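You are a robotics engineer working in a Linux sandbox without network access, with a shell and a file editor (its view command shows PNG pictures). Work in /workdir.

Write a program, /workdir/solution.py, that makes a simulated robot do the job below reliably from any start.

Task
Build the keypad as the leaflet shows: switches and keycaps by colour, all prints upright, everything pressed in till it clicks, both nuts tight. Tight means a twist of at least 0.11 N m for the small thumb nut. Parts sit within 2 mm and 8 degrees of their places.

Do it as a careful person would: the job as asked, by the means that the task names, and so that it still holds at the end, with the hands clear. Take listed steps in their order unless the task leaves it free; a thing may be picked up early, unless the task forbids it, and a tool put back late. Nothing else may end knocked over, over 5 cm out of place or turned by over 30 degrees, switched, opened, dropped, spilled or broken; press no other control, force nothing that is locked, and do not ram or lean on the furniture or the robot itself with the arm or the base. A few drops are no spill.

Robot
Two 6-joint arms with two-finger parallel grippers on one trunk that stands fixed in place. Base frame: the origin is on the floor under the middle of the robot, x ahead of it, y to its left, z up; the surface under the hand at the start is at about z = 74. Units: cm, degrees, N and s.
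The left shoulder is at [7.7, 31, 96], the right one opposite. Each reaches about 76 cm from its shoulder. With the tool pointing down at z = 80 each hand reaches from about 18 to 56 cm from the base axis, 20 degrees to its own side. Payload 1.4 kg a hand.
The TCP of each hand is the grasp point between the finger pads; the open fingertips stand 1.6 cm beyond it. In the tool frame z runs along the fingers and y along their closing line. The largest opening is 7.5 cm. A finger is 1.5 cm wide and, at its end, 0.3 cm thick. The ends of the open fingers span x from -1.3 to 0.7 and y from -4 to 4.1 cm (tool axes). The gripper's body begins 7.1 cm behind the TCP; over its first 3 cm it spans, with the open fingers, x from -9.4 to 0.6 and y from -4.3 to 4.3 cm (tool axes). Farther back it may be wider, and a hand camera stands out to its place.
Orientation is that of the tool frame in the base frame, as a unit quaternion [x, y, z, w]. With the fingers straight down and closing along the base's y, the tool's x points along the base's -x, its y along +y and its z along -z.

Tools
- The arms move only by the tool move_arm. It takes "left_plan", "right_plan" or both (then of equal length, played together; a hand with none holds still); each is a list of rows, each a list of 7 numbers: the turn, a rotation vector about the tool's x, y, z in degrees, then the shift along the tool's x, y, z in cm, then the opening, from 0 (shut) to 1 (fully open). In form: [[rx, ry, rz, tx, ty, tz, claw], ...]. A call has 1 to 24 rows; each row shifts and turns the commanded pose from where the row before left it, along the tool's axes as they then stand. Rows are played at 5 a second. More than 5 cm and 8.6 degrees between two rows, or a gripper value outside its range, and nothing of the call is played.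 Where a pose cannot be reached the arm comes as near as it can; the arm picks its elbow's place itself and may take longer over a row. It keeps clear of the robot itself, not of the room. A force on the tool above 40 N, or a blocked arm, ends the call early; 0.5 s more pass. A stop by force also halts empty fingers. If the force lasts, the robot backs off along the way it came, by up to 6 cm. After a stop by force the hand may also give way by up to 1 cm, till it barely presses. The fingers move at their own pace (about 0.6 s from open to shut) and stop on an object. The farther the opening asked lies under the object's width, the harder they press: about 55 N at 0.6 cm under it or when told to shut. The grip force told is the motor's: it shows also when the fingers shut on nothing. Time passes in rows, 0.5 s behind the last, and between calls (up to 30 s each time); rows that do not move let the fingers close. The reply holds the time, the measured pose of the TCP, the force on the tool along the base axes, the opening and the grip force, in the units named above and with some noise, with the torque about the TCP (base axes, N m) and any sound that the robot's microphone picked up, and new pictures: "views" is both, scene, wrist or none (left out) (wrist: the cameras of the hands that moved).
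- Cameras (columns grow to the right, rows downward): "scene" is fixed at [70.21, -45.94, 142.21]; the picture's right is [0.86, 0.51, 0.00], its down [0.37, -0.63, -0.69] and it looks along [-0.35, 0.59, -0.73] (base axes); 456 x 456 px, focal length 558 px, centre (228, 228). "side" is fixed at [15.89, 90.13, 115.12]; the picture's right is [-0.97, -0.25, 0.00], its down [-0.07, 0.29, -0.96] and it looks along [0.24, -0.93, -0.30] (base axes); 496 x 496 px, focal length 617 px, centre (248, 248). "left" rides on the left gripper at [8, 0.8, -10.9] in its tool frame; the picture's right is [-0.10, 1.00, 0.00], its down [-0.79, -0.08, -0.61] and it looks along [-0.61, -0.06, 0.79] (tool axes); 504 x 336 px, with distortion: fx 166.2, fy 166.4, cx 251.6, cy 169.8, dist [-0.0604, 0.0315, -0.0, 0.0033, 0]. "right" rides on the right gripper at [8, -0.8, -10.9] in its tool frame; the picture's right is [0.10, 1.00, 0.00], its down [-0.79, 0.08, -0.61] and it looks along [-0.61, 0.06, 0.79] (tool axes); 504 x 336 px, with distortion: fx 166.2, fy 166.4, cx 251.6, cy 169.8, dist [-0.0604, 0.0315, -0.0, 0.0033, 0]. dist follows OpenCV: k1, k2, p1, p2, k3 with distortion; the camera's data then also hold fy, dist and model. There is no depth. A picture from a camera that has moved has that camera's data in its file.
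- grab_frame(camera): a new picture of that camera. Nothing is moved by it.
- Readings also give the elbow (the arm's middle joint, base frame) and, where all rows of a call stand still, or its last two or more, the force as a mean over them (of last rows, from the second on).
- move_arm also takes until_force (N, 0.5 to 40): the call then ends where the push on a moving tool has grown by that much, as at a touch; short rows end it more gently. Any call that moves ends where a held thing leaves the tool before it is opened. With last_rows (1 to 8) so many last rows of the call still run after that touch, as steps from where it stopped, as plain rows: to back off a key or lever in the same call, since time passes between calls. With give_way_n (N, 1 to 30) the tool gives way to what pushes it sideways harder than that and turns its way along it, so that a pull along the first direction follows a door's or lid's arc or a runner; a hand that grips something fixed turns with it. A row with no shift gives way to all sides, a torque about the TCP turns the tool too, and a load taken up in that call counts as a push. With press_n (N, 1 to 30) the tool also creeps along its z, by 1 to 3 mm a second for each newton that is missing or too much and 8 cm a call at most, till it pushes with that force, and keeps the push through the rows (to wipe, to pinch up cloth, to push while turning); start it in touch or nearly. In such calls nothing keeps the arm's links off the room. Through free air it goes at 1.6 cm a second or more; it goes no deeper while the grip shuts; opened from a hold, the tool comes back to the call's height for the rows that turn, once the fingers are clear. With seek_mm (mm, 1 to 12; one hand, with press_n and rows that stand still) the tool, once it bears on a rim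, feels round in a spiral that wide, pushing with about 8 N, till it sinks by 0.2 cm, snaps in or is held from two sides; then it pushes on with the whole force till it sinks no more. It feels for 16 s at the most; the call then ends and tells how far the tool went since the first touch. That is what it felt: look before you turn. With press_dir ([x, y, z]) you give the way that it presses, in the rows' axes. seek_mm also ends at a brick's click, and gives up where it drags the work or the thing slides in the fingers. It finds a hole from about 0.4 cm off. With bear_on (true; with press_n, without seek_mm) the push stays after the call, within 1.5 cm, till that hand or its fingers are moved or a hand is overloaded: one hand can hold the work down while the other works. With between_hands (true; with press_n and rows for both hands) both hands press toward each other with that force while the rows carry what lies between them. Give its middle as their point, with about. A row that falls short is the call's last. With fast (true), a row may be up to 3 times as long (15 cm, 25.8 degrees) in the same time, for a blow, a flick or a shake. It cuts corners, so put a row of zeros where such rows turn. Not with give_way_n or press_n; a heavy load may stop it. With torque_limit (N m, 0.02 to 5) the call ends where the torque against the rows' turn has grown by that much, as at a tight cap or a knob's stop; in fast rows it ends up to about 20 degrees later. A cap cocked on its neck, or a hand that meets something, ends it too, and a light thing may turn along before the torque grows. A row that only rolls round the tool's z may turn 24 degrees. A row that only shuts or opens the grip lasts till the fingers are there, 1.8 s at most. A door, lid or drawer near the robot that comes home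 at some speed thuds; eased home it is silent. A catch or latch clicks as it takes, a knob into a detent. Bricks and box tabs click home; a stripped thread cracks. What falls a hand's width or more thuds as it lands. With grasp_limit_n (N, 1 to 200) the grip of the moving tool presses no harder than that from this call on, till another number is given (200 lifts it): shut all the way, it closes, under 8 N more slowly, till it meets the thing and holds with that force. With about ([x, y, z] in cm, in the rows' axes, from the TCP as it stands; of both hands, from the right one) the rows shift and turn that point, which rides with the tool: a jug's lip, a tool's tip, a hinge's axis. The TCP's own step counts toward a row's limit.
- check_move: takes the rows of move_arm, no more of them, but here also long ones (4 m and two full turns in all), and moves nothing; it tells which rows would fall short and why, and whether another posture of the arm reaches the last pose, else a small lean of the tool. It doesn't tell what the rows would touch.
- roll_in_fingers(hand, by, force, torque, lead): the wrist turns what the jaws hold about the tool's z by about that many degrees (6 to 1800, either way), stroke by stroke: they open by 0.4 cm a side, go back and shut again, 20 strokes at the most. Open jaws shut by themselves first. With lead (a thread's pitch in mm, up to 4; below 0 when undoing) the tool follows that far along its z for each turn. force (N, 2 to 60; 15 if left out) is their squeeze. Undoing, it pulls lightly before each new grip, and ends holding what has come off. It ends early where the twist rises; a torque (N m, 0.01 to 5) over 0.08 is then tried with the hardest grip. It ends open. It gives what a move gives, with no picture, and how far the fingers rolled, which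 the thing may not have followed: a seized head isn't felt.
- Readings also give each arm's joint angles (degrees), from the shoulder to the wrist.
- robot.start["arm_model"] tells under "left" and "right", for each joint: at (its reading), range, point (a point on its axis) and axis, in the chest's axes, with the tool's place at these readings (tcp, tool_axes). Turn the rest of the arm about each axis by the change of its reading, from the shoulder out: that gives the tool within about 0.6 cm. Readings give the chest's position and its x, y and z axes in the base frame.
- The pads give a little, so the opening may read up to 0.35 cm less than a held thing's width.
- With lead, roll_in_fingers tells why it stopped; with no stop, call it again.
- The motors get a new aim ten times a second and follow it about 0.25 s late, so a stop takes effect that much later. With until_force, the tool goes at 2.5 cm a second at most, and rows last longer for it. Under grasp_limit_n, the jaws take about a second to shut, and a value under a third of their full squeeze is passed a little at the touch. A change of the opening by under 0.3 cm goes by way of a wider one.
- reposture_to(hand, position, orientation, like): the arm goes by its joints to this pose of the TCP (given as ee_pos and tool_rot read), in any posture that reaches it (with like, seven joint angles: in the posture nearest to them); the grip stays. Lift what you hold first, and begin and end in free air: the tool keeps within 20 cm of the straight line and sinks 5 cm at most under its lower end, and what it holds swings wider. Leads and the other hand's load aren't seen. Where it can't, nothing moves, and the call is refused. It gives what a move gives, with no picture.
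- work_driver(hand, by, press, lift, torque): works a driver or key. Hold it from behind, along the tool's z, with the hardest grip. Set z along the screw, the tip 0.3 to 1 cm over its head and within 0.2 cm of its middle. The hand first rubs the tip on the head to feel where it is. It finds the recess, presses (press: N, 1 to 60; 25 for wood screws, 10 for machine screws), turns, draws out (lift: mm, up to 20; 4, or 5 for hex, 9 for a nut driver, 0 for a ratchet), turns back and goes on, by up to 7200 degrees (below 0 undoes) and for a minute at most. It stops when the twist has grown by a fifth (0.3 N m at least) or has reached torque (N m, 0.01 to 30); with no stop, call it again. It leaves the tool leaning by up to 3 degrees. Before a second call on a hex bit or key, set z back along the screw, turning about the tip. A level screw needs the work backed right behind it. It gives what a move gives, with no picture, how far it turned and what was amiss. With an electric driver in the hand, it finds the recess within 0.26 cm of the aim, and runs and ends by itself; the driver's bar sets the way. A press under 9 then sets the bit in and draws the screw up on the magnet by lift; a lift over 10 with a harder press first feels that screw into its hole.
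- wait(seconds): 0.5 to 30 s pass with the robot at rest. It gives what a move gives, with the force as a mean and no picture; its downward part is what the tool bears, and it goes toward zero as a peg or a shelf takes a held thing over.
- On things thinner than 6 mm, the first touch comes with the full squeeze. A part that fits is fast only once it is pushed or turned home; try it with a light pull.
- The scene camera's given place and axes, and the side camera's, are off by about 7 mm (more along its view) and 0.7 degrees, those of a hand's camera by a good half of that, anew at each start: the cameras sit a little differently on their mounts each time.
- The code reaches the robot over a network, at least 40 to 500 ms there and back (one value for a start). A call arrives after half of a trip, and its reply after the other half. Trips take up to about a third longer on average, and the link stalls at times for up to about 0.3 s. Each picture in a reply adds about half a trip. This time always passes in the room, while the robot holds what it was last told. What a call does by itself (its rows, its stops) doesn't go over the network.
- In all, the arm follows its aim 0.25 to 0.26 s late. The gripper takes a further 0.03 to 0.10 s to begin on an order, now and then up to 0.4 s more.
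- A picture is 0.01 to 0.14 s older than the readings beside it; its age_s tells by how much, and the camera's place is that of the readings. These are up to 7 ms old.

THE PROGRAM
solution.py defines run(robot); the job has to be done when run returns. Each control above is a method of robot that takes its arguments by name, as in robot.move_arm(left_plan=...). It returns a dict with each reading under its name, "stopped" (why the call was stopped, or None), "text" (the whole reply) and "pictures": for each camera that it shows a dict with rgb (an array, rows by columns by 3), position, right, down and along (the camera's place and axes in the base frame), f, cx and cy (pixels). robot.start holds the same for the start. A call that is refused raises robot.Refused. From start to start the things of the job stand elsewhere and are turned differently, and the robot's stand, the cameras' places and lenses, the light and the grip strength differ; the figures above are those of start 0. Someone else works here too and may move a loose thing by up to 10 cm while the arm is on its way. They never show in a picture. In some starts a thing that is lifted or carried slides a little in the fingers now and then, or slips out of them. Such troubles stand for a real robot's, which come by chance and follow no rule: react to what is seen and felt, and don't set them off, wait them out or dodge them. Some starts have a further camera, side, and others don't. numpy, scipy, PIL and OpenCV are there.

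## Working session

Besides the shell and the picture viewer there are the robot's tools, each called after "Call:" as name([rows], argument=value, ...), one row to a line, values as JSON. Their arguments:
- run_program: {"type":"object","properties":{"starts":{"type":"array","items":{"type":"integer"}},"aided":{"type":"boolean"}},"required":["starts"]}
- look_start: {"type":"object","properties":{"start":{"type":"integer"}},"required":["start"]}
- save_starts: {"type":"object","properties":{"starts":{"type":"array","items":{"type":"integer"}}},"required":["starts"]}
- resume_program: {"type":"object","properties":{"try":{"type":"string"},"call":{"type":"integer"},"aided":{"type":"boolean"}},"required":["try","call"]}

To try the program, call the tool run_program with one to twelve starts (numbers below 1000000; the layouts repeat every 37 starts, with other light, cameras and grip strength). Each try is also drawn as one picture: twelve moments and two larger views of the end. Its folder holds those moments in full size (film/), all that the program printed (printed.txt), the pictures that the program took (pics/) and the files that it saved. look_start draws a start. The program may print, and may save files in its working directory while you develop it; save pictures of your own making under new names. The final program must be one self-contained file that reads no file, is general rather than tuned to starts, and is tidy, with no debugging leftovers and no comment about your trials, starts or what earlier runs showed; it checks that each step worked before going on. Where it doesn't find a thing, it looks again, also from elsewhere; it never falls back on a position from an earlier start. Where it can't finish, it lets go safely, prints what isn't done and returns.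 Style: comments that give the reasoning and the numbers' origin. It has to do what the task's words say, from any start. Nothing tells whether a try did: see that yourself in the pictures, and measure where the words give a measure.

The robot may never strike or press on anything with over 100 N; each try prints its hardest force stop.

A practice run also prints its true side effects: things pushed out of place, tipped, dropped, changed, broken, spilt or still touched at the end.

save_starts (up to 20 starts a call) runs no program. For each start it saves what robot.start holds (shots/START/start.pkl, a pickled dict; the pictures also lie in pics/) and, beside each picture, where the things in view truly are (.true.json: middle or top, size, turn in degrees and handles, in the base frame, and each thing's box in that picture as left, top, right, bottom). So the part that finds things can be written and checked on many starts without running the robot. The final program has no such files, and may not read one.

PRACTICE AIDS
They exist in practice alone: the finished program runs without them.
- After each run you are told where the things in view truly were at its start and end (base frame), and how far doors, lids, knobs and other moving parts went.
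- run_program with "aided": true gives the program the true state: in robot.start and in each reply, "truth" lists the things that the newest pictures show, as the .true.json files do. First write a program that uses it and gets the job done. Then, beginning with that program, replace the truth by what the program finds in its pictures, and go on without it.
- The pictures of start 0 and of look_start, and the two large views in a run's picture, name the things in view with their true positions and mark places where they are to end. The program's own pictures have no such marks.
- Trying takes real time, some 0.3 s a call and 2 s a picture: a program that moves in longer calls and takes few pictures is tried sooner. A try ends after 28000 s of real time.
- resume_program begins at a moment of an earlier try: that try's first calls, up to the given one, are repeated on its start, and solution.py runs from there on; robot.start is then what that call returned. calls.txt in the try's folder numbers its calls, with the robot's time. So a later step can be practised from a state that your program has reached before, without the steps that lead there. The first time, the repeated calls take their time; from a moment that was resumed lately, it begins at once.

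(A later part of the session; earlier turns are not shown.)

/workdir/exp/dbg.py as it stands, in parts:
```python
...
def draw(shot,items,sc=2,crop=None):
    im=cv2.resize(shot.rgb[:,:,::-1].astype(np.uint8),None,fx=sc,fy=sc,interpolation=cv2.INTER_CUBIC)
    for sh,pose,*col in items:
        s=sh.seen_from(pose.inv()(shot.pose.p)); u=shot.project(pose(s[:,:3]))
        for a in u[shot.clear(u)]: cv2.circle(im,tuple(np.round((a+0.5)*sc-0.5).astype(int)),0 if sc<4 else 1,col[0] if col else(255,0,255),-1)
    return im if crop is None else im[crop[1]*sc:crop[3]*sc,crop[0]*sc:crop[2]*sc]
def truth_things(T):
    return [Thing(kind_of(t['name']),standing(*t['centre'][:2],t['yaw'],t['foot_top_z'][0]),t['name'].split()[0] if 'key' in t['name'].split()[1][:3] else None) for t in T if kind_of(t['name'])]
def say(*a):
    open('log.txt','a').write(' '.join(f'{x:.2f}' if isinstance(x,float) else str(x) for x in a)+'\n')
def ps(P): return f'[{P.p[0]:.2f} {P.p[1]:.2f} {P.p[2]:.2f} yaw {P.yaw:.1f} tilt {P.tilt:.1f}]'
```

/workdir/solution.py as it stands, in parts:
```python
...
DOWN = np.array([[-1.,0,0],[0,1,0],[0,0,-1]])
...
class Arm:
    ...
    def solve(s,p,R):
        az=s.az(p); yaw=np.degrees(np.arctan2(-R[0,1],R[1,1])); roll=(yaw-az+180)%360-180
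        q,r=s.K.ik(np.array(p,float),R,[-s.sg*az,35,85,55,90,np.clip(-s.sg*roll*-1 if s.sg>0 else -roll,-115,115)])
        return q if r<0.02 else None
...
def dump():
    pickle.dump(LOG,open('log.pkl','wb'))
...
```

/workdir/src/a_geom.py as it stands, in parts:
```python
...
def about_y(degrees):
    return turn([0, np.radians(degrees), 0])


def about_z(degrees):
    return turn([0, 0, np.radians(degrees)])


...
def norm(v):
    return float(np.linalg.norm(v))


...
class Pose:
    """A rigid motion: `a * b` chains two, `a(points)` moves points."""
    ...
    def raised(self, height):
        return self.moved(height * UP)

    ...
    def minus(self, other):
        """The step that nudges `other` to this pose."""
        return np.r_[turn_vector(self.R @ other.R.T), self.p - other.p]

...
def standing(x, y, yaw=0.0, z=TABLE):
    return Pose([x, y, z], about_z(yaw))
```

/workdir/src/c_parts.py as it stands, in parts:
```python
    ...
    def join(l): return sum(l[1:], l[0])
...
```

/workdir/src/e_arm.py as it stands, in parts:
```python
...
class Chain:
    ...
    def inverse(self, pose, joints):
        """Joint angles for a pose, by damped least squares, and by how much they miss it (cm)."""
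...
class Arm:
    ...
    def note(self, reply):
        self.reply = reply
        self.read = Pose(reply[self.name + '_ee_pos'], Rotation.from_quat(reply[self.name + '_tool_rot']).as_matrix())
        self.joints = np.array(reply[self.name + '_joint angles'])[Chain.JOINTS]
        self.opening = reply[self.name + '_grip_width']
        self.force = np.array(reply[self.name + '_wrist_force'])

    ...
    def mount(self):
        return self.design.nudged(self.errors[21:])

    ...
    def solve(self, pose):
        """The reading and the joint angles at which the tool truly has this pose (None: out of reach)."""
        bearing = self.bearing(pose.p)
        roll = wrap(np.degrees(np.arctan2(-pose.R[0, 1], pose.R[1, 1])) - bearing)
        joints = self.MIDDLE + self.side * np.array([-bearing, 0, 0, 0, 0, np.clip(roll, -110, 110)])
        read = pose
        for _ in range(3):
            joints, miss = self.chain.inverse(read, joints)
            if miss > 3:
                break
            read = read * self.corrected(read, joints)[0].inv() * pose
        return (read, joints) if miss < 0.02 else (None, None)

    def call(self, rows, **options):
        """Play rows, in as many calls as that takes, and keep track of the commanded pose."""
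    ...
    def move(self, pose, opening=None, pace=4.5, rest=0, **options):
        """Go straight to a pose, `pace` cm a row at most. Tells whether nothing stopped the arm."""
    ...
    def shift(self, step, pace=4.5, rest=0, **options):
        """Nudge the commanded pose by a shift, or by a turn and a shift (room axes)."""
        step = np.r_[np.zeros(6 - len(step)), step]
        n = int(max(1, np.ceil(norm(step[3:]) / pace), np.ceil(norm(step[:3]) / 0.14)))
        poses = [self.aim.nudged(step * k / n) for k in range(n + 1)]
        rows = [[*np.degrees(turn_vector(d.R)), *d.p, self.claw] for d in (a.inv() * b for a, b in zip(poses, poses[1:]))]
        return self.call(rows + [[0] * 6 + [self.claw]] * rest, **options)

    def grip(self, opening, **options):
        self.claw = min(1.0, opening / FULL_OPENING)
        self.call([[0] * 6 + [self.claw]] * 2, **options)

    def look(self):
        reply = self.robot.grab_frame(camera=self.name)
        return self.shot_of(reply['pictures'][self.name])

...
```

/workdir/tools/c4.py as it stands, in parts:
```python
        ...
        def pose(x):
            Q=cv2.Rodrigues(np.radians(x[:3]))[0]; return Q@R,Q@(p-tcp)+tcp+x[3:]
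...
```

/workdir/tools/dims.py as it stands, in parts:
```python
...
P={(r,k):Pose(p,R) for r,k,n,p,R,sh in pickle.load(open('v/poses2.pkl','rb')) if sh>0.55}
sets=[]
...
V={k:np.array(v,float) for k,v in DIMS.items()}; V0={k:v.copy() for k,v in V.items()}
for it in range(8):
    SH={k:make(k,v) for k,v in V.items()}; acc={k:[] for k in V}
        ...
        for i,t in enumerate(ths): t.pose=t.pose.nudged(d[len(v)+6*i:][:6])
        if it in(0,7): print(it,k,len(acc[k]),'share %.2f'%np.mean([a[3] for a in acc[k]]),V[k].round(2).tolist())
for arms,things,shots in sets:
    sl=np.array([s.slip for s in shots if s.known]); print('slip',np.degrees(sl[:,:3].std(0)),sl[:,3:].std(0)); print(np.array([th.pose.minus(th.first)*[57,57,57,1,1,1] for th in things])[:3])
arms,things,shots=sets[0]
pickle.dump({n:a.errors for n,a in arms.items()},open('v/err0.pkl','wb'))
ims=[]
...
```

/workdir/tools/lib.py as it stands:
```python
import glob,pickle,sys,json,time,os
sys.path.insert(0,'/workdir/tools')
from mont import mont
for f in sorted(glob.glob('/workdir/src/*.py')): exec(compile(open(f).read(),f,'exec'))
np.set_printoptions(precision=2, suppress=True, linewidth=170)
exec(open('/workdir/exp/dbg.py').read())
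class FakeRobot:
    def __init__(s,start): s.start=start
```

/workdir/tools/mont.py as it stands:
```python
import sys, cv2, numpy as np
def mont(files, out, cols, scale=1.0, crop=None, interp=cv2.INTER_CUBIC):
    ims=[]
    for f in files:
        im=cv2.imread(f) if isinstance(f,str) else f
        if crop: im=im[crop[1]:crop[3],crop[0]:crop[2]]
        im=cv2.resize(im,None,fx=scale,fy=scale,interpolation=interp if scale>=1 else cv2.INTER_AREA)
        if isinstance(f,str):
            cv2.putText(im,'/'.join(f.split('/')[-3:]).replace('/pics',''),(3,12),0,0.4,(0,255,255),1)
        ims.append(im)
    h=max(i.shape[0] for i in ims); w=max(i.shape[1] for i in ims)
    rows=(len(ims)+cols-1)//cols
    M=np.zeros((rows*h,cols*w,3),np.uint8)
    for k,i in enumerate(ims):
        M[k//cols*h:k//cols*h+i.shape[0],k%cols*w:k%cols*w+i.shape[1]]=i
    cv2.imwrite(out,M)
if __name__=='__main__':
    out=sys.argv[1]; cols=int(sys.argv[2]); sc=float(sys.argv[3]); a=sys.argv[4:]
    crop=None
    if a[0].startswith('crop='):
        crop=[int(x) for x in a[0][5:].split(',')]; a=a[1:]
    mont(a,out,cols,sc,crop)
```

```bash
cd /workdir; python - <<'E'
p='tools/dims.py'; s=open(p).read()
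s=s.replace("arms,things,shots=sets[0]\n","for (arms,_,_),k in zip(sets,(0,15,8)): pickle.dump({n:a.errors for n,a in arms.items()},open(f'v/err{k}.pkl','wb'))\narms,things,shots=sets[0]\n").replace('range(8)','range(3)').replace('it in(0,7)','it==2').replace('if it>2','if it>0')
open(p,'w').write(s)
E
python tools/dims.py
cat > exp/p0.py <<'E'
class Counted:
    """dev wrapper: counts calls, logs the texts"""
    def __init__(s,r): s.r=r; s.n=0; s.start=r.start; s.Refused=r.Refused; s.truth=r.start.get('truth')
    def __getattr__(s,k):
        f=getattr(s.r,k)
        def g(**kw):
            rep=f(**kw); s.n+=1
            if rep.get('truth'): s.truth=rep['truth']
            open('texts.txt','a').write(f"--- {s.n} {k} {({a:b for a,b in kw.items() if 'plan' not in a})}\n"+'\n'.join(l for l in rep['text'].split('\n') if not l.startswith(('chest','truth')) and 'elbow' not in l)+'\n')
            return rep
        return g
SHOTS=[]
def keep(shot,tag,items):
    SHOTS.append(dict(tag=tag,rgb=shot.rgb.astype(np.uint8),pose=(shot.pose.p,shot.pose.R),mount=(shot.mount.p,shot.mount.R),opening=shot.opening,focal=shot.focal,centre=shot.centre,lens=shot.lens,items=[(k,P.p,P.R) for k,P in items]))
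    cv2.imwrite(f'dbg_{len(SHOTS):03d}_{tag}.png',draw(shot,[(SHAPES[k],P) for k,P in items],3))
    pickle.dump(SHOTS,open('shots.pkl','wb'))
def setup(robot,k):
    st=pickle.load(open(f'/workdir/shots/{k}/start.pkl','rb')); robot.start=dict(robot.start,arm_model=st['arm_model'])
    arms={n:Arm(robot,n) for n in('left','right')}; E=pickle.load(open(f'/workdir/v/err{k}.pkl','rb'))
    for n,a in arms.items(): a.errors=E[n]
    return arms
def park(a):
    a.move(Pose([*a.tool.p[:2],max(88,a.tool.p[2])],a.tool.R) if a.solve(Pose([*a.tool.p[:2],max(88,a.tool.p[2])],a.tool.R))[0] else a.tool.raised(2))
    a.move(Pose([24,a.side*38,94],DOWN),pace=9)
def grasp_of(o,t,gz,gx=0):
    R=about_z(o)@about_y(-t)@DOWN
    return Pose(np.array([gx,0,gz+0.55*np.sin(np.radians(t))])-R@[0.15,0,TIP],R)
def settle(a,pose,tol=0.06,tries=6,tag=''):
    for k in range(tries):
        d=pose.minus(a.tool); e=max(norm(d[3:]),norm(d[:3])*7)
        if e<tol: break
        a.shift(d)
    d=pose.minus(a.tool); say('  settle',tag,k,np.degrees(d[:3]),d[3:])
def in_hand(a,shot,kind,held):
    tool=shot.pose*shot.mount.inv(); room=shot.pose; shot.pose=shot.mount
    f=Fit(shot,SHAPES[kind],held,[0.03,0.05,0.03,0.3,0.05,0.12],4.5); shot.pose=room
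    d=f.pose.minus(held); say('  in hand',kind,'share',f.share,f.count,np.degrees(d[:3]),d[3:],'sd',np.sqrt(np.diag(np.linalg.pinv(f.info)))[3:])
    return f.pose
GZ=dict(board=-0.2,plate=0.0,nut=0.25,display=0.7,controller=0.75,switch=0.55,cap=0.15,knob=0.4)
WID=dict(board=5.6,plate=5.6,nut=1.6,display=1.9,controller=1.8,switch=1.6,cap=1.8,knob=2.0)
def pick(a,th,o,t=0,gz=None,**kw):
    G=grasp_of(o,t,GZ[th.kind] if gz is None else gz); op=min(7.5,WID[th.kind]+1.6)
    a.move((th.pose*G).raised(7),opening=op,pace=9); a.move((th.pose*G).raised(3),rest=1)
    s=a.look(); sp=[0.02,0.02,0.03,0.3,0.3,0.15] if th.kind in('board','plate') else [0.003,0.003,0.1 if th.kind not in('nut','knob') else 1e-4,0.3,0.3,0.03]
    f=Fit(s,th.shape,th.pose,sp,6); say('pick',th.name,ps(th.pose),'->',ps(f.pose),f.share,f.count); th.pose=f.pose; keep(s,'pick_'+th.kind,[(th.kind,th.pose)])
    T=th.pose*G; a.move(T.raised(0.6),pace=2); d=T.raised(0.6).minus(a.tool); a.shift(d+[0,0,0,0,0,-0.5],pace=1); settle(a,T,0.08,4)
    held=a.tool.inv()*th.pose; a.grip(0,**kw); say('  grip',a.opening,a.reply[a.name+'_finger_force'],'F',a.force)
    nominal=G.inv(); held=Pose([held.p[0],0,held.p[2]],nominal.R)
    a.shift([0,0,3],pace=1.5); a.shift([0,0,3],rest=1); s=a.look(); held=in_hand(a,s,th.kind,held); keep(s,'held_'+th.kind,[(th.kind,a.tool*held)])
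    return held
def pad_shape(pad): return sum((SHAPES[k].at(P) for k,P in pad[1:]),SHAPES[pad[0][0]].at(pad[0][1]))
def align(a,kind,held,base,pad,seat,lift,rounds=3):
    sh=pad_shape(pad)
    for k in range(rounds+1):
        s=a.look(); held=in_hand(a,s,kind,held)
        f=Fit(s,sh,base.pose,[0.005,0.005,0.02,0.3,0.3,0.1],4.5,behind=SHAPES[kind].at(a.tool*held)); base.pose=f.pose
        T=(base.pose*seat).raised(lift)*held.inv(); d=(base.pose*seat).raised(lift).minus(a.tool*held)
        say('  align',kind,ps(f.pose),f.share,f.count,'sd',np.sqrt(np.diag(np.linalg.pinv(f.info)))[2:]*[57,1,1,1],'miss',np.degrees(d[:3]),d[3:])
        keep(s,'align_'+kind,[(kind,a.tool*held)]+[(q,base.pose*P) for q,P in pad])
        if k==rounds or (norm(d[3:5])<0.06 and abs(d[2])<(0.005 if kind in('board','plate') else 0.03)): break
        settle(a,T,0.05,6)
    return held
def status(a,tag,held=None,base=None,seat=None):
    r=a.reply; extra=[l for l in r['text'].split('\n') if not l.startswith(('left','right','time','chest','truth','stopped'))]
    d=(base.pose*seat).inv()*(a.tool*held) if held else None
    say(' ',tag,'n',a.robot.n,'t',r['time_s'],'stop',r['stopped'],'F',a.force,'w',a.opening,'rel',d and (d.p,round(d.yaw,1),round(d.tilt,1)),extra)
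def truth(robot,*names):
    robot.grab_frame(camera='scene')
    say('  TRUTH',[(t['name'],t['centre'],t['yaw'],t['tilt'],t['foot_top_z']) for t in robot.truth if any(n in t['name'] for n in names)])
E
cat > exp/p1.py <<'E'
def run(robot):
    robot=Counted(robot); arms=setup(robot,15); L,R=arms['left'],arms['right']
    say(robot.check_move(left_plan=[[0,0,0,0,0,1,1]])['text'])
    things=truth_things(robot.start['truth']); get=lambda k,c=None:[t for t in things if t.kind==k and (c is None or t.colour==c)]
    base=get('base')[0]; pad=[('base',Pose())]
    park(L); park(R)
    for kind,a,o,z in(('board',L,0,1.65),('plate',R,180,1.82)):
        th=get(kind)[0]; held=pick(a,th,o); seat=Pose([0,0,z])
        a.move((base.pose*seat).raised(7)*held.inv()); lift=3.3-z+(0.5 if kind=='board' else 0.9)
        a.move((base.pose*seat).raised(lift+2)*held.inv(),rest=1); held=align(a,kind,held,base,pad,seat,lift+2,0)
        a.move((base.pose*seat).raised(lift)*held.inv(),rest=1,pace=1)
        held=align(a,kind,held,base,pad,seat,lift); status(a,'aligned',held,base,seat)
        for k in range(14):
            d=(base.pose*seat).minus(a.tool*held); a.shift([*d[:3]*0.5,*d[3:5]*0.5,-0.2]); status(a,'down',held,base,seat)
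            if a.force[2]>12: break
        s=a.look(); keep(s,'down',[(kind,a.tool*held)])
        a.call([[0]*6+[a.claw]]*8,press_n=10); status(a,'press',held,base,seat); a.aim=a.read
        a.grip(7.0); status(a,'open'); a.shift([0,0,4],rest=1); truth(robot,'base',kind)
        s=a.look(); f=Fit(s,th.shape,base.pose*seat,[0.02,0.02,0.02,0.2,0.2,0.3],6); say('placed',ps(base.pose.inv()*f.pose),f.share); keep(s,'placed',[(kind,f.pose)])
        pad.append((kind,seat)); park(a); say('CHECKPOINT',robot.n)
E
cat > build.sh <<'E'
#!/bin/bash
cd /workdir; cat src/*.py exp/dbg.py "$@" > solution.py; python -m py_compile solution.py
E
chmod +x build.sh; ./build.sh exp/p0.py exp/p1.py
```

```text
2 plate 54 share 0.95 [1.4, 1.27, 0.21, -2.2, 2.99, 0.99, 2.3, 3.05, 1.78, 0.0]
2 board 56 share 0.80 [0.11, 0.21, 0.22, 1.2, 0.67, 16.79, 5.59]
2 base 94 share 0.78 [0.16, 17.7, 5.55, 1.67, 8.73, 0.34, 5.56, 2.24, 0.17, 3.16]
2 cap 221 share 0.82 [1.79, 1.04, 1.49, 1.05, 1.5]
2 switch 247 share 0.79 [1.22, 0.37, 1.5, 1.1, 1.34, 0.69]
2 nut 140 share 0.87 [0.79, 0.99, 0.23, 0.23, 1.06]
2 knob 147 share 0.86 [0.96, 1.32, 0.96, 1.47, 0.79]
2 display 74 share 0.88 [2.92, 0.85, 0.49, 3.9, 1.82, 1.24]
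2 controller 84 share 0.76 [3.03, 1.71, 1.15, 3.35, 1.69, 1.23, 1.33, 0.64, 0.82, 1.44, -0.02]
slip [0.19 0.11 0.19] [0.07 0.09 0.07]
[[ 0.02  0.35 -0.15  0.03  0.01  0.07]
 [-0.13 -0.12 -0.36 -0.01  0.05  0.06]
 [-0.02  0.03  0.39  0.04 -0.04  0.08]]
slip [0.14 0.1  0.15] [0.06 0.07 0.07]
[[ 0.07 -0.11  0.04  0.02 -0.    0.07]
 [ 0.05 -0.53  0.18  0.01  0.02  0.02]
 [-0.02 -0.19  0.47  0.   -0.    0.03]]
slip [0.17 0.18 0.19] [0.12 0.07 0.07]
[[ 0.15  0.18 -0.29 -0.02  0.03  0.06]
 [ 0.02 -0.38 -0.02 -0.01  0.    0.05]
 [-0.03 -0.23  0.01 -0.01  0.04  0.05]]
```

Call:
run_program(starts=[15], aided=true)

```text
start 15: the program ran to its end; ended at 109 s after 120 calls; force stops 0; side effects: none; picture: runs/008_start15/film.png
truly, at the start (base frame, cm): keypad base middle [41.0, -2.2, 75.7], turned -90.0 degrees; keypad circuit board middle [27.7, 7.4, 76.2], turned -81.0 degrees; switch plate middle [29.3, -12.7, 75.4], turned -96.0 degrees; small thumb nut middle [56.5, 7.9, 74.5], turned -74.0 degrees; black knob middle [23.9, 18.9, 74.7], turned -78.0 degrees; small thumb nut middle [48.0, -16.8, 74.5], turned 115.0 degrees; black knob middle [54.5, -23.8, 74.7], turned -69.0 degrees; blue display module middle [56.1, -8.4, 74.6], turned 72.0 degrees; purple controller module middle [53.5, 2.7, 74.8], turned -84.0 degrees; blue key switch middle [52.5, 15.1, 74.8], turned -92.0 degrees; blue keycap middle [51.5, -5.8, 74.5], turned -174.0 degrees; green key switch middle [37.5, 11.6, 74.8], turned -26.0 degrees; green keycap middle [54.1, -13.8, 74.5], turned -106.0 degrees; yellow key switch middle [51.5, 19.4, 74.8], turned -38.0 degrees; yellow keycap middle [38.0, -14.3, 74.5], turned 73.0 degrees; orange key switch middle [47.5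, -2.3, 74.8], turned -116.0 degrees
truly, at the end (base frame, cm): keypad base middle [41.0, -2.2, 75.7], turned -90.0 degrees; keypad circuit board middle [41.1, -2.2, 76.8], turned -90.0 degrees; switch plate middle [41.1, -2.2, 76.2], turned -90.0 degrees; small thumb nut middle [56.5, 7.9, 74.5], turned -74.0 degrees; black knob middle [23.9, 18.9, 74.7], turned -78.0 degrees; small thumb nut middle [48.0, -16.8, 74.5], turned 115.0 degrees; black knob middle [54.5, -23.8, 74.7], turned -69.0 degrees; blue display module middle [56.1, -8.4, 74.6], turned 72.0 degrees; purple controller module middle [53.5, 2.7, 74.8], turned -84.0 degrees; blue key switch middle [52.5, 15.1, 74.8], turned -92.0 degrees; blue keycap middle [51.5, -5.8, 74.5], turned -174.0 degrees; green key switch middle [37.5, 11.6, 74.8], turned -26.0 degrees; green keycap middle [54.1, -13.8, 74.5], turned -106.0 degrees; yellow key switch middle [51.5, 19.4, 74.8], turned -38.0 degrees; yellow keycap middle [38.0, -14.3, 74.5], turned 73.0 degrees; orange key switch middle [47.5, -2.3, 74.8], turned -116.0 degrees
```

```bash
cd /workdir/runs/008_start15; cut -c1-260 log.txt; ls; tail -30 texts.txt | cut -c1-200
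```

```text
every row is in reach
pick board [27.70 7.40 75.20 yaw -81.0 tilt 0.0] -> [27.66 7.29 75.29 yaw -81.1 tilt 0.4] 0.87 189
  settle  3 [-0.03 -0.01  0.16] [ 0.07 -0.06  0.17]
  grip 5.49 54.10 F [ 0.5  0.  -0.3]
  in hand board share 0.85 124 [-0.41 -0.15 -0.12] [-0.01 -0.02 -0.06] sd [0.01 0.01 0.02]
  in hand board share 0.85 123 [-0.37 -0.18  0.01] [-0.   -0.   -0.01] sd [0.01 0.01 0.02]
  align board [41.06 -2.14 74.03 yaw -89.9 tilt 0.0] 1.00 14 sd [20727.31  4334.73   764.11   229.63] miss [0.49 0.91 0.34] [-0.08  0.19 -0.39]
  in hand board share 0.86 125 [-0.03  0.06 -0.03] [-0.  0.  0.] sd [0.   0.01 0.02]
  align board [41.16 -2.17 74.04 yaw -89.8 tilt 0.1] 0.93 13 sd [13445.53  2275.42   421.05   127.28] miss [0.22 0.55 0.18] [ 0.05  0.09 -0.48]
  settle  5 [-0.18 -0.15 -0.14] [ 0.09 -0.05  0.18]
  in hand board share 0.85 123 [-0.12  0.01 -0.01] [ 0.    0.   -0.01] sd [0.01 0.01 0.02]
  align board [41.16 -2.21 74.04 yaw -89.9 tilt 0.1] 1.00 12 sd [91446.55 27553.45  6545.62  2158.49] miss [-0.2  -0.03 -0.23] [ 0.1  -0.09  0.16]
  settle  5 [0.13 0.12 0.09] [0.03 0.06 0.15]
  in hand board share 0.81 118 [ 0.13 -0.08 -0.  ] [-0.   -0.    0.01] sd [0.01 0.01 0.02]
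  align board [41.11 -2.25 74.04 yaw -89.9 tilt 0.1] 0.93 13 sd [38183.02  8319.49  1420.8    451.11] miss [ 0.21 -0.01  0.15] [-0.03  0.02  0.16]
  aligned n 37 t 32.50 stop None F [ 0.6 -1.4  0. ] w 5.49 rel (array([0.02, 0.03, 1.99]), -0.1, 0.2) []
  down n 38 t 33.70 stop None F [-0.8  0.7  0.7] w 5.49 rel (array([-0.08, -0.01,  1.78]), 0.1, 0.3) []
  down n 39 t 34.60 stop None F [-0.9  0.7 -0.1] w 5.49 rel (array([-0.07,  0.01,  1.77]), 0.1, 0.2) []
  down n 40 t 35.50 stop None F [-1.5  0.7  0.9] w 5.49 rel (array([ 0.11, -0.05,  1.71]), -0.1, 0.2) []
  down n 41 t 36.30 stop None F [-0.2  0.4  1.1] w 5.49 rel (array([ 0.09, -0.  ,  1.71]), 0.0, 0.1) []
  down n 42 t 37.20 stop None F [-1.2  1.5  2.3] w 5.49 rel (array([ 0.11, -0.01,  1.69]), 0.0, 0.3) []
  down n 43 t 38.00 stop None F [-2.4  1.6  1.1] w 5.49 rel (array([0.03, 0.05, 1.64]), 0.1, 0.1) []
  down n 44 t 38.90 stop None F [-0.8  1.   2.2] w 5.49 rel (array([0.1 , 0.02, 1.63]), 0.0, 0.3) []
  down n 45 t 39.80 stop None F [-1.7  2.5  3.2] w 5.49 rel (array([0.11, 0.01, 1.61]), 0.0, 0.3) []
  down n 46 t 40.70 stop None F [-0.7 -0.6  3.9] w 5.49 rel (array([0.01, 0.1 , 1.62]), 0.2, 0.3) []
  down n 47 t 41.50 stop None F [-0.1  0.2  4.1] w 5.49 rel (array([0.05, 0.06, 1.62]), 0.2, 0.4) []
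  down n 48 t 42.40 stop None F [-2.5  1.2  4.1] w 5.49 rel (array([0.05, 0.06, 1.61]), 0.2, 0.1) []
  down n 49 t 43.20 stop None F [-0.1 -0.9  6. ] w 5.49 rel (array([0.06, 0.05, 1.6 ]), 0.2, 0.1) []
  down n 50 t 44.10 stop None F [ 0.4 -0.1  6.8] w 5.49 rel (array([0.04, 0.05, 1.56]), 0.2, 0.1) []
  down n 51 t 45.00 stop None F [-0.6  1.3  4.1] w 5.49 rel (array([ 0.11, -0.01,  1.09]), 0.0, 0.4) []
  press n 53 t 47.50 stop None F [-1.2  0.8 10.1] w 5.49 rel (array([ 0.1 , -0.04,  0.94]), 0.0, 0.3) []
  open n 54 t 48.80 stop None F [-0.1  0.   3.2] w 6.99 rel None []
  TRUTH [('keypad base', [41.0, -2.2, 75.7], -90.0, 0, [74.0, 77.3]), ('keypad circuit board', [41.1, -2.1, 77.7], -90.0, 5, [75.8, 79.5])]
placed [0.10 0.09 1.61 yaw 1.2 tilt 3.1] 0.44
CHECKPOINT 59
pick plate [29.30 -12.70 75.20 yaw -96.0 tilt 0.0] -> [29.33 -12.71 75.26 yaw -95.8 tilt 0.5] 0.97 368
  settle  3 [ 0.31 -0.3  -0.04] [0.13 0.08 0.09]
  grip 5.53 54.60 F [ 0.   0.8 -0.1]
  in hand plate share 0.78 251 [-0.74 -0.3  -0.16] [-0.09  0.01 -0.04] sd [0.01 0.01 0.02]
  in hand plate share 0.94 302 [0.33 0.13 0.07] [ 0.01 -0.01 -0.01] sd [0.   0.   0.01]
  align plate [40.98 -2.18 74.06 yaw -89.9 tilt 0.0] 0.93 13 sd [22809.9   9333.94  1143.98   275.88] miss [-0.45  0.57  0.34] [-0.27 -0.07 -0.42]
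  in hand plate share 0.94 303 [ 0.16 -0.02  0.07] [ 0. -0.  0.] sd [0.   0.   0.01]
  align plate [40.89 -2.12 74.10 yaw -90.0 tilt 0.0] 0.87 13 sd [20042.58  6428.92  4264.8  20602.31] miss [-0.5   0.72  0.33] [-0.3  -0.09 -0.44]
  settle  5 [ 0.06 -0.16 -0.17] [0.09 0.07 0.  ]
  in hand plate share 0.95 305 [ 0.03 -0.13 -0.03] [-0.    0.   -0.01] sd [0.   0.   0.01]
  align plate [41.00 -2.14 74.12 yaw -89.9 tilt 0.0] 0.93 13 sd [12912.15  3924.62   408.36    98.87] miss [-0.1  -0.13 -0.15] [0.21 0.05 0.01]
  settle  5 [ 0.06 -0.13  0.01] [ 0.   -0.03 -0.11]
  in hand plate share 0.95 303 [0.08 0.05 0.04] [ 0. -0.  0.] sd [0.   0.   0.01]
  align plate [40.96 -2.19 74.16 yaw -90.0 tilt 0.1] 1.00 14 sd [13035.91  3232.9    443.96   110.44] miss [ 0.06 -0.04 -0.01] [-0.04 -0.08 -0.06]
  settle  5 [ 0.14 -0.28  0.06] [0.04 0.11 0.1 ]
  in hand plate share 0.95 303 [-0.02 -0.06 -0.01] [-0.  0.  0.] sd [0.   0.   0.01]
  align plate [41.01 -2.28 74.20 yaw -90.1 tilt 0.1] 1.00 14 sd [10980.19  3018.51   382.48    96.12] miss [ 0.03 -0.29 -0.04] [0.09 0.02 0.14]
  aligned n 98 t 87.40 stop None F [-1.6 -2.  -0.8] w 5.53 rel (array([ 0.03, -0.09,  2.24]), 0.0, 0.3) []
  down n 99 t 88.60 stop None F [ 2.   1.2 -1.4] w 5.53 rel (array([-0.04,  0.  ,  2.12]), 0.1, 0.1) []
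  down n 100 t 89.40 stop None F [ 1.1  0.8 -0.9] w 5.53 rel (array([-0.03,  0.01,  2.08]), 0.1, 0.2) []
  down n 101 t 90.30 stop None F [ 0.4  1.3 -1.2] w 5.53 rel (array([-0.08,  0.09,  2.05]), 0.1, 0.4) []
  down n 102 t 91.20 stop None F [-0.8 -1.3 -1.1] w 5.53 rel (array([0.  , 0.  , 2.04]), -0.2, 0.1) []
  down n 103 t 92.00 stop None F [-2. -2.  0.] w 5.53 rel (array([-0.04,  0.03,  1.99]), -0.2, 0.2) []
  down n 104 t 92.90 stop None F [-0.5 -0.5 -0.7] w 5.53 rel (array([-0.14,  0.03,  1.88]), -0.0, 0.3) []
  down n 105 t 93.80 stop None F [ 0.7 -0.2 -0.3] w 5.53 rel (array([-0.05,  0.06,  1.71]), -0.2, 0.3) []
  down n 106 t 94.60 stop None F [-1.1 -0.3 -1.1] w 5.53 rel (array([ 0.03, -0.05,  1.31]), -0.2, 0.1) []
  down n 107 t 95.50 stop None F [-0.8 -1.1 -1.5] w 5.53 rel (array([ 0.04, -0.04,  1.04]), -0.2, 0.3) []
  down n 108 t 96.40 stop None F [-1.1 -1.5  0.1] w 5.53 rel (array([ 0.01, -0.02,  0.77]), 0.1, 0.4) []
  down n 109 t 97.20 stop None F [ 0.  -0.5  0. ] w 5.53 rel (array([-0.08,  0.02,  0.7 ]), 0.0, 0.1) []
  down n 110 t 98.10 stop None F [ 0.7 -0.4 -0.7] w 5.53 rel (array([-0.05, -0.02,  0.5 ]), 0.0, 0.0) []
  down n 111 t 99.00 stop None F [ 0.6  0.  -1.4] w 5.53 rel (array([-0.02,  0.04,  0.35]), 0.1, 0.1) []
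  down n 112 t 99.80 stop None F [ 0.7  1.2 -0.2] w 5.53 rel (array([-0.03,  0.1 ,  0.29]), 0.1, 0.2) []
  press n 114 t 102.40 stop None F [0.7 2.6 9.2] w 5.53 rel (array([-0.03,  0.1 ,  0.2 ]), -0.1, 0.3) []
  open n 115 t 103.70 stop None F [1.9 1.3 7.2] w 7.00 rel None []
  TRUTH [('keypad base', [41.0, -2.2, 75.7], -90.0, 0, [74.0, 77.3]), ('switch plate', [41.1, -2.2, 76.2], -90.0, 0, [76.0, 76.5])]
placed [-0.16 -0.02 1.96 yaw -0.0 tilt 0.5] 0.92
CHECKPOINT 120
calls.txt
dbg_001_pick_board.png
dbg_002_held_board.png
dbg_003_align_board.png
dbg_004_align_board.png
dbg_005_align_board.png
dbg_006_align_board.png
dbg_007_down.png
dbg_008_placed.png
dbg_009_pick_plate.png
dbg_010_held_plate.png
dbg_011_align_plate.png
dbg_012_align_plate.png
dbg_013_align_plate.png
dbg_014_align_plate.png
dbg_015_align_plate.png
dbg_016_down.png
dbg_017_placed.png
film
film.png
log.txt
pics
printed.txt
shots.pkl
solution.py
texts.txt
left_wrist_force: [-0.2, -0.1, -0.5]
left_torque: [0.01, -0.04, 0.03]
left_grip_width: 6.99
left_finger_force: 0.0
left_joint angles: [-19.1, -6.6, 0.0, 121.4, 65.5, 89.3, -20.9]
right_ee_pos: [40.89, -3.43, 87.81]
right_tool_rot: [-0.703, 0.711, 0.004, -0.032]
right_wrist_force: [-1.8, -0.3, -1.1]
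right_torque: [-0.01, -0.01, 0.04]
right_grip_width: 7.02
right_finger_force: 0.1
right_joint angles: [41.4, 52.7, 0.0, 52.0, 79.0, 89.6, -47.9]
right joints allow a turn about the tool's z of: [170.0, -70.0]
--- 120 move_arm {'views': 'none', 'fast': True}
time_s: 108.6
left_ee_pos: [23.98, 37.65, 93.38]
left_tool_rot: [0.016, 1.0, -0.007, 0.0]
left_wrist_force: [-0.3, -0.6, -0.2]
left_torque: [0.02, -0.05, 0.04]
left_grip_width: 6.99
left_finger_force: 0.1
left_joint angles: [-19.1, -6.6, 0.0, 121.3, 65.5, 89.3, -20.9]
right_ee_pos: [24.45, -37.67, 94.1]
right_tool_rot: [0.013, 1.0, 0.023, -0.011]
right_wrist_force: [1.2, 0.6, 0.3]
right_torque: [-0.02, 0.0, -0.02]
right_grip_width: 7.02
right_finger_force: 0.1
right_joint angles: [-20.3, -4.0, 0.0, 117.7, 68.4, 87.8, -18.8]
right joints allow a turn about the tool's z of: [150.0, -100.0]
```

```bash
cd /workdir/runs/008_start15; python /workdir/tools/mont.py /workdir/v/a.png 3 0.42 dbg_001* dbg_003* dbg_006* dbg_007* dbg_008* dbg_011* dbg_015* dbg_016* dbg_017*; grep -n -i -A1 -E "sound|click|heard" texts.txt | head; grep -A22 -- "--- 114 " texts.txt | cut -c1-200
```

```text
--- 114 move_arm {'views': 'none', 'press_n': 10}
time_s: 102.4
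left_ee_pos: [23.97, 37.68, 93.36]
left_tool_rot: [0.016, 1.0, -0.007, 0.0]
left_wrist_force: [0.4, -0.6, -1.0]
left_mean force: [-0.02, 0.04, -0.07]
left_torque: [0.04, -0.03, 0.0]
left_grip_width: 6.99
left_finger_force: 0.1
left_joint angles: [-19.1, -6.6, 0.0, 121.4, 65.5, 89.3, -20.9]
right_ee_pos: [41.08, -2.73, 77.51]
right_tool_rot: [-0.702, 0.712, 0.009, -0.016]
right_wrist_force: [0.7, 2.6, 9.2]
right_mean force: [0.08, 0.36, 5.51]
right_torque: [0.02, 0.22, -0.03]
right_grip_width: 5.53
right_finger_force: 54.1
right_joint angles: [41.7, 57.9, 0.0, 65.8, 58.2, 89.1, -47.5]
right joints allow a turn about the tool's z of: [170.0, -70.0]
--- 115 move_arm {'views': 'none'}
time_s: 103.7
left_ee_pos: [23.97, 37.68, 93.37]
left_tool_rot: [0.016, 1.0, -0.007, 0.0]
```

View /workdir/v/a.png

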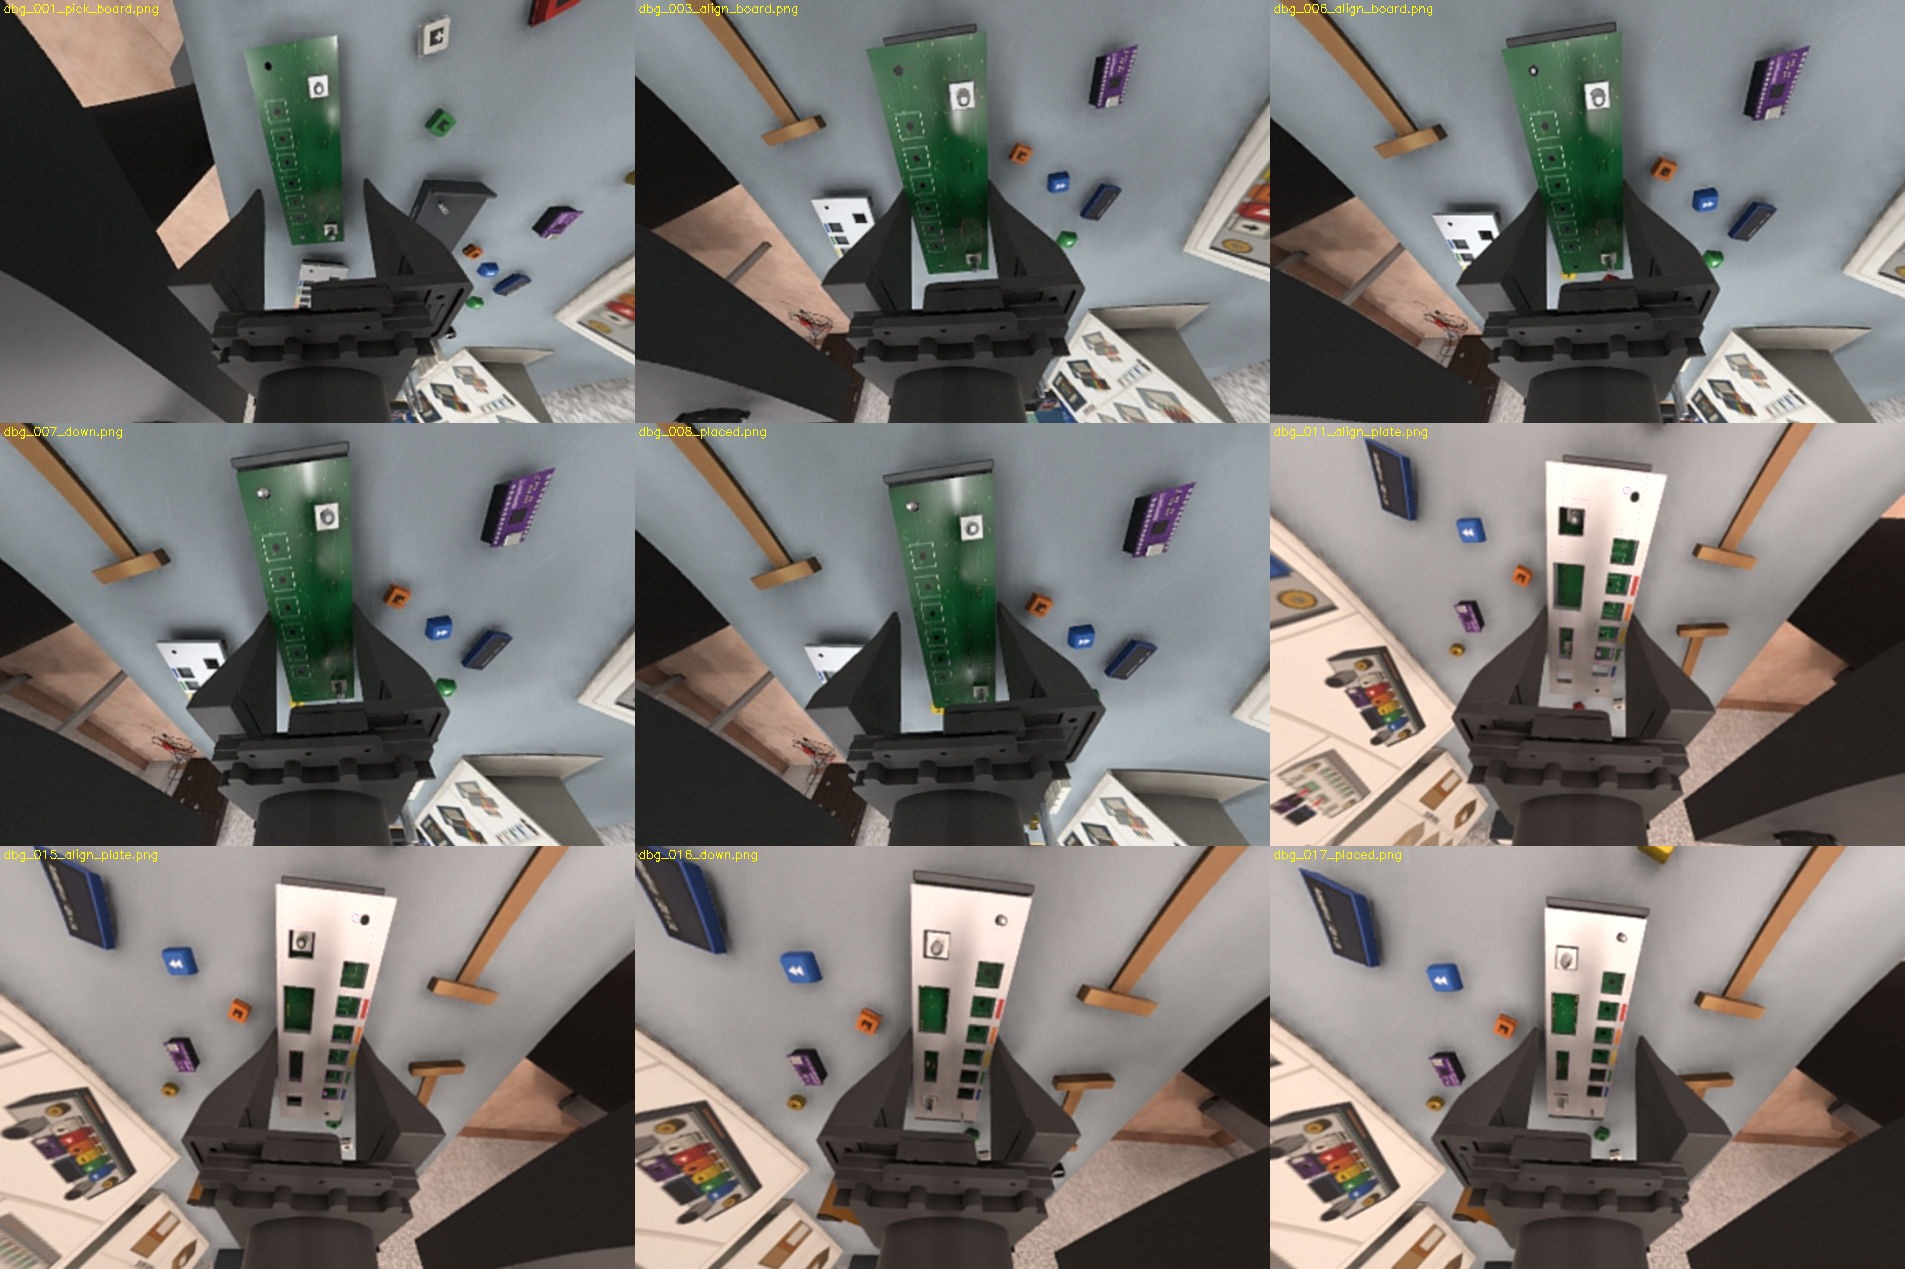

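```bash
cd /workdir
cat >> exp/p0.py <<'E'
LAG=[]
_call=Arm.call
def call(self,rows,**o):
    q0=self.chain.inverse(self.read,self.joints)[0]; r=_call(self,rows,**o)
    if self.aim is not self.read and not o.get('press_n'):
        LAG.append((self.name,q0,self.chain.inverse(self.read,self.joints)[0],self.chain.inverse(self.aim,self.joints)[0],len(rows),self.force,self.opening)); pickle.dump(LAG,open('lag.pkl','wb'))
    return r
Arm.call=call
def tool_call(a,name,**kw):
    a.note(getattr(a.robot,name)(hand=a.name,**kw)); a.aim=a.read; a.claw=min(1,a.opening/7.5)
    say(' ',name,kw,'n',a.robot.n,'t',a.reply['time_s'],'stop',a.reply['stopped'],ps(a.tool),'q',a.joints,'w',a.opening,'F',a.force,a.reply[a.name+'_torque'],[l for l in a.reply['text'].split('\n') if not l.startswith(('left','right','time','chest','truth','stopped'))])
E
cat > exp/p2.py <<'E'
def run(robot):
    robot=Counted(robot); arms=setup(robot,15); L,R=arms['left'],arms['right']
    things=truth_things(pickle.load(open('/workdir/runs/006_start15/log.pkl','rb'))[0]['rep']['truth']); get=lambda k,c=None:[t for t in things if t.kind==k and (c is None or t.colour==c)]
    base=get('base')[0]; pad=[('base',Pose()),('board',Pose([0,0,1.77])),('plate',Pose([0,0,1.98]))]
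    a=R; th=get('nut')[1]; th.pose=standing(*th.pose.p[:2],30)
    held=pick(a,th,0); seat=standing(*STUDS[1],120,2.4); kind='nut'; lift=0.85+0.6
    a.move((base.pose*seat).raised(5)*held.inv())
    a.move((base.pose*seat).raised(lift)*held.inv(),rest=1,pace=1)
    held=align(a,kind,held,base,pad,seat,lift); status(a,'aligned',held,base,seat)
    for k in range(10):
        d=(base.pose*seat).minus(a.tool*held); a.shift([*d[:3]*0.5,*d[3:5]*0.5,-0.2]); status(a,'down',held,base,seat)
        if a.force[2]>3: break
    a.call([[0]*6+[a.claw]]*8,press_n=5); status(a,'press',held,base,seat); a.aim=a.read
    s=a.look(); keep(s,'down',[(kind,a.tool*held)]); truth(robot,'base','nut'); say('CHECKPOINT',robot.n)
    for k in range(5):
        tool_call(a,'roll_in_fingers',by=720,lead=0.7,torque=0.14); truth(robot,'base','nut'); s=a.look(); keep(s,'roll',[(kind,a.tool*held)])
    a.shift([0,0,4],rest=1); s=a.look(); keep(s,'placed',[(q,base.pose*P) for q,P in pad])
    park(a); say('CHECKPOINT',robot.n)
E
./build.sh exp/p0.py exp/p2.py
```

```text
(no output)
```

Call:
resume_program(try="008_start15", call=120, aided=true)

```text
start 15: the program ran to its end; ended at 243 s after 65 calls; force stops 0; side effects: none; picture: runs/009_start15/film.png
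truly, at the start (base frame, cm): keypad base middle [41.0, -2.2, 75.7], turned -90.0 degrees; keypad circuit board middle [27.7, 7.4, 76.2], turned -81.0 degrees; switch plate middle [29.3, -12.7, 75.4], turned -96.0 degrees; small thumb nut middle [56.5, 7.9, 74.5], turned -74.0 degrees; black knob middle [23.9, 18.9, 74.7], turned -78.0 degrees; small thumb nut middle [48.0, -16.8, 74.5], turned 115.0 degrees; black knob middle [54.5, -23.8, 74.7], turned -69.0 degrees; blue display module middle [56.1, -8.4, 74.6], turned 72.0 degrees; purple controller module middle [53.5, 2.7, 74.8], turned -84.0 degrees; blue key switch middle [52.5, 15.1, 74.8], turned -92.0 degrees; blue keycap middle [51.5, -5.8, 74.5], turned -174.0 degrees; green key switch middle [37.5, 11.6, 74.8], turned -26.0 degrees; green keycap middle [54.1, -13.8, 74.5], turned -106.0 degrees; yellow key switch middle [51.5, 19.4, 74.8], turned -38.0 degrees; yellow keycap middle [38.0, -14.3, 74.5], turned 73.0 degrees; orange key switch middle [47.5, -2.3, 74.8], turned -116.0 degrees
truly, at the end (base frame, cm): keypad base middle [41.0, -2.2, 75.7], turned -90.0 degrees; keypad circuit board middle [40.9, -2.3, 76.8], turned -90.0 degrees; switch plate middle [40.9, -2.3, 76.2], turned -90.0 degrees; small thumb nut middle [56.5, 7.9, 74.5], turned -74.0 degrees; black knob middle [23.9, 18.9, 74.7], turned -78.0 degrees; small thumb nut middle [39.4, -9.6, 77.3], turned -3.0 degrees; black knob middle [54.5, -23.8, 74.7], turned -69.0 degrees; blue display module middle [56.1, -8.4, 74.6], turned 72.0 degrees; purple controller module middle [53.5, 2.7, 74.8], turned -84.0 degrees; blue key switch middle [52.5, 15.1, 74.8], turned -92.0 degrees; blue keycap middle [51.5, -5.8, 74.5], turned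 -174.0 degrees; green key switch middle [37.5, 11.6, 74.8], turned -26.0 degrees; green keycap middle [54.1, -13.8, 74.5], turned -106.0 degrees; yellow key switch middle [51.5, 19.4, 74.8], turned -38.0 degrees; yellow keycap middle [38.0, -14.3, 74.5], turned 73.0 degrees; orange key switch middle [47.5, -2.3, 74.8], turned -116.0 degrees
```

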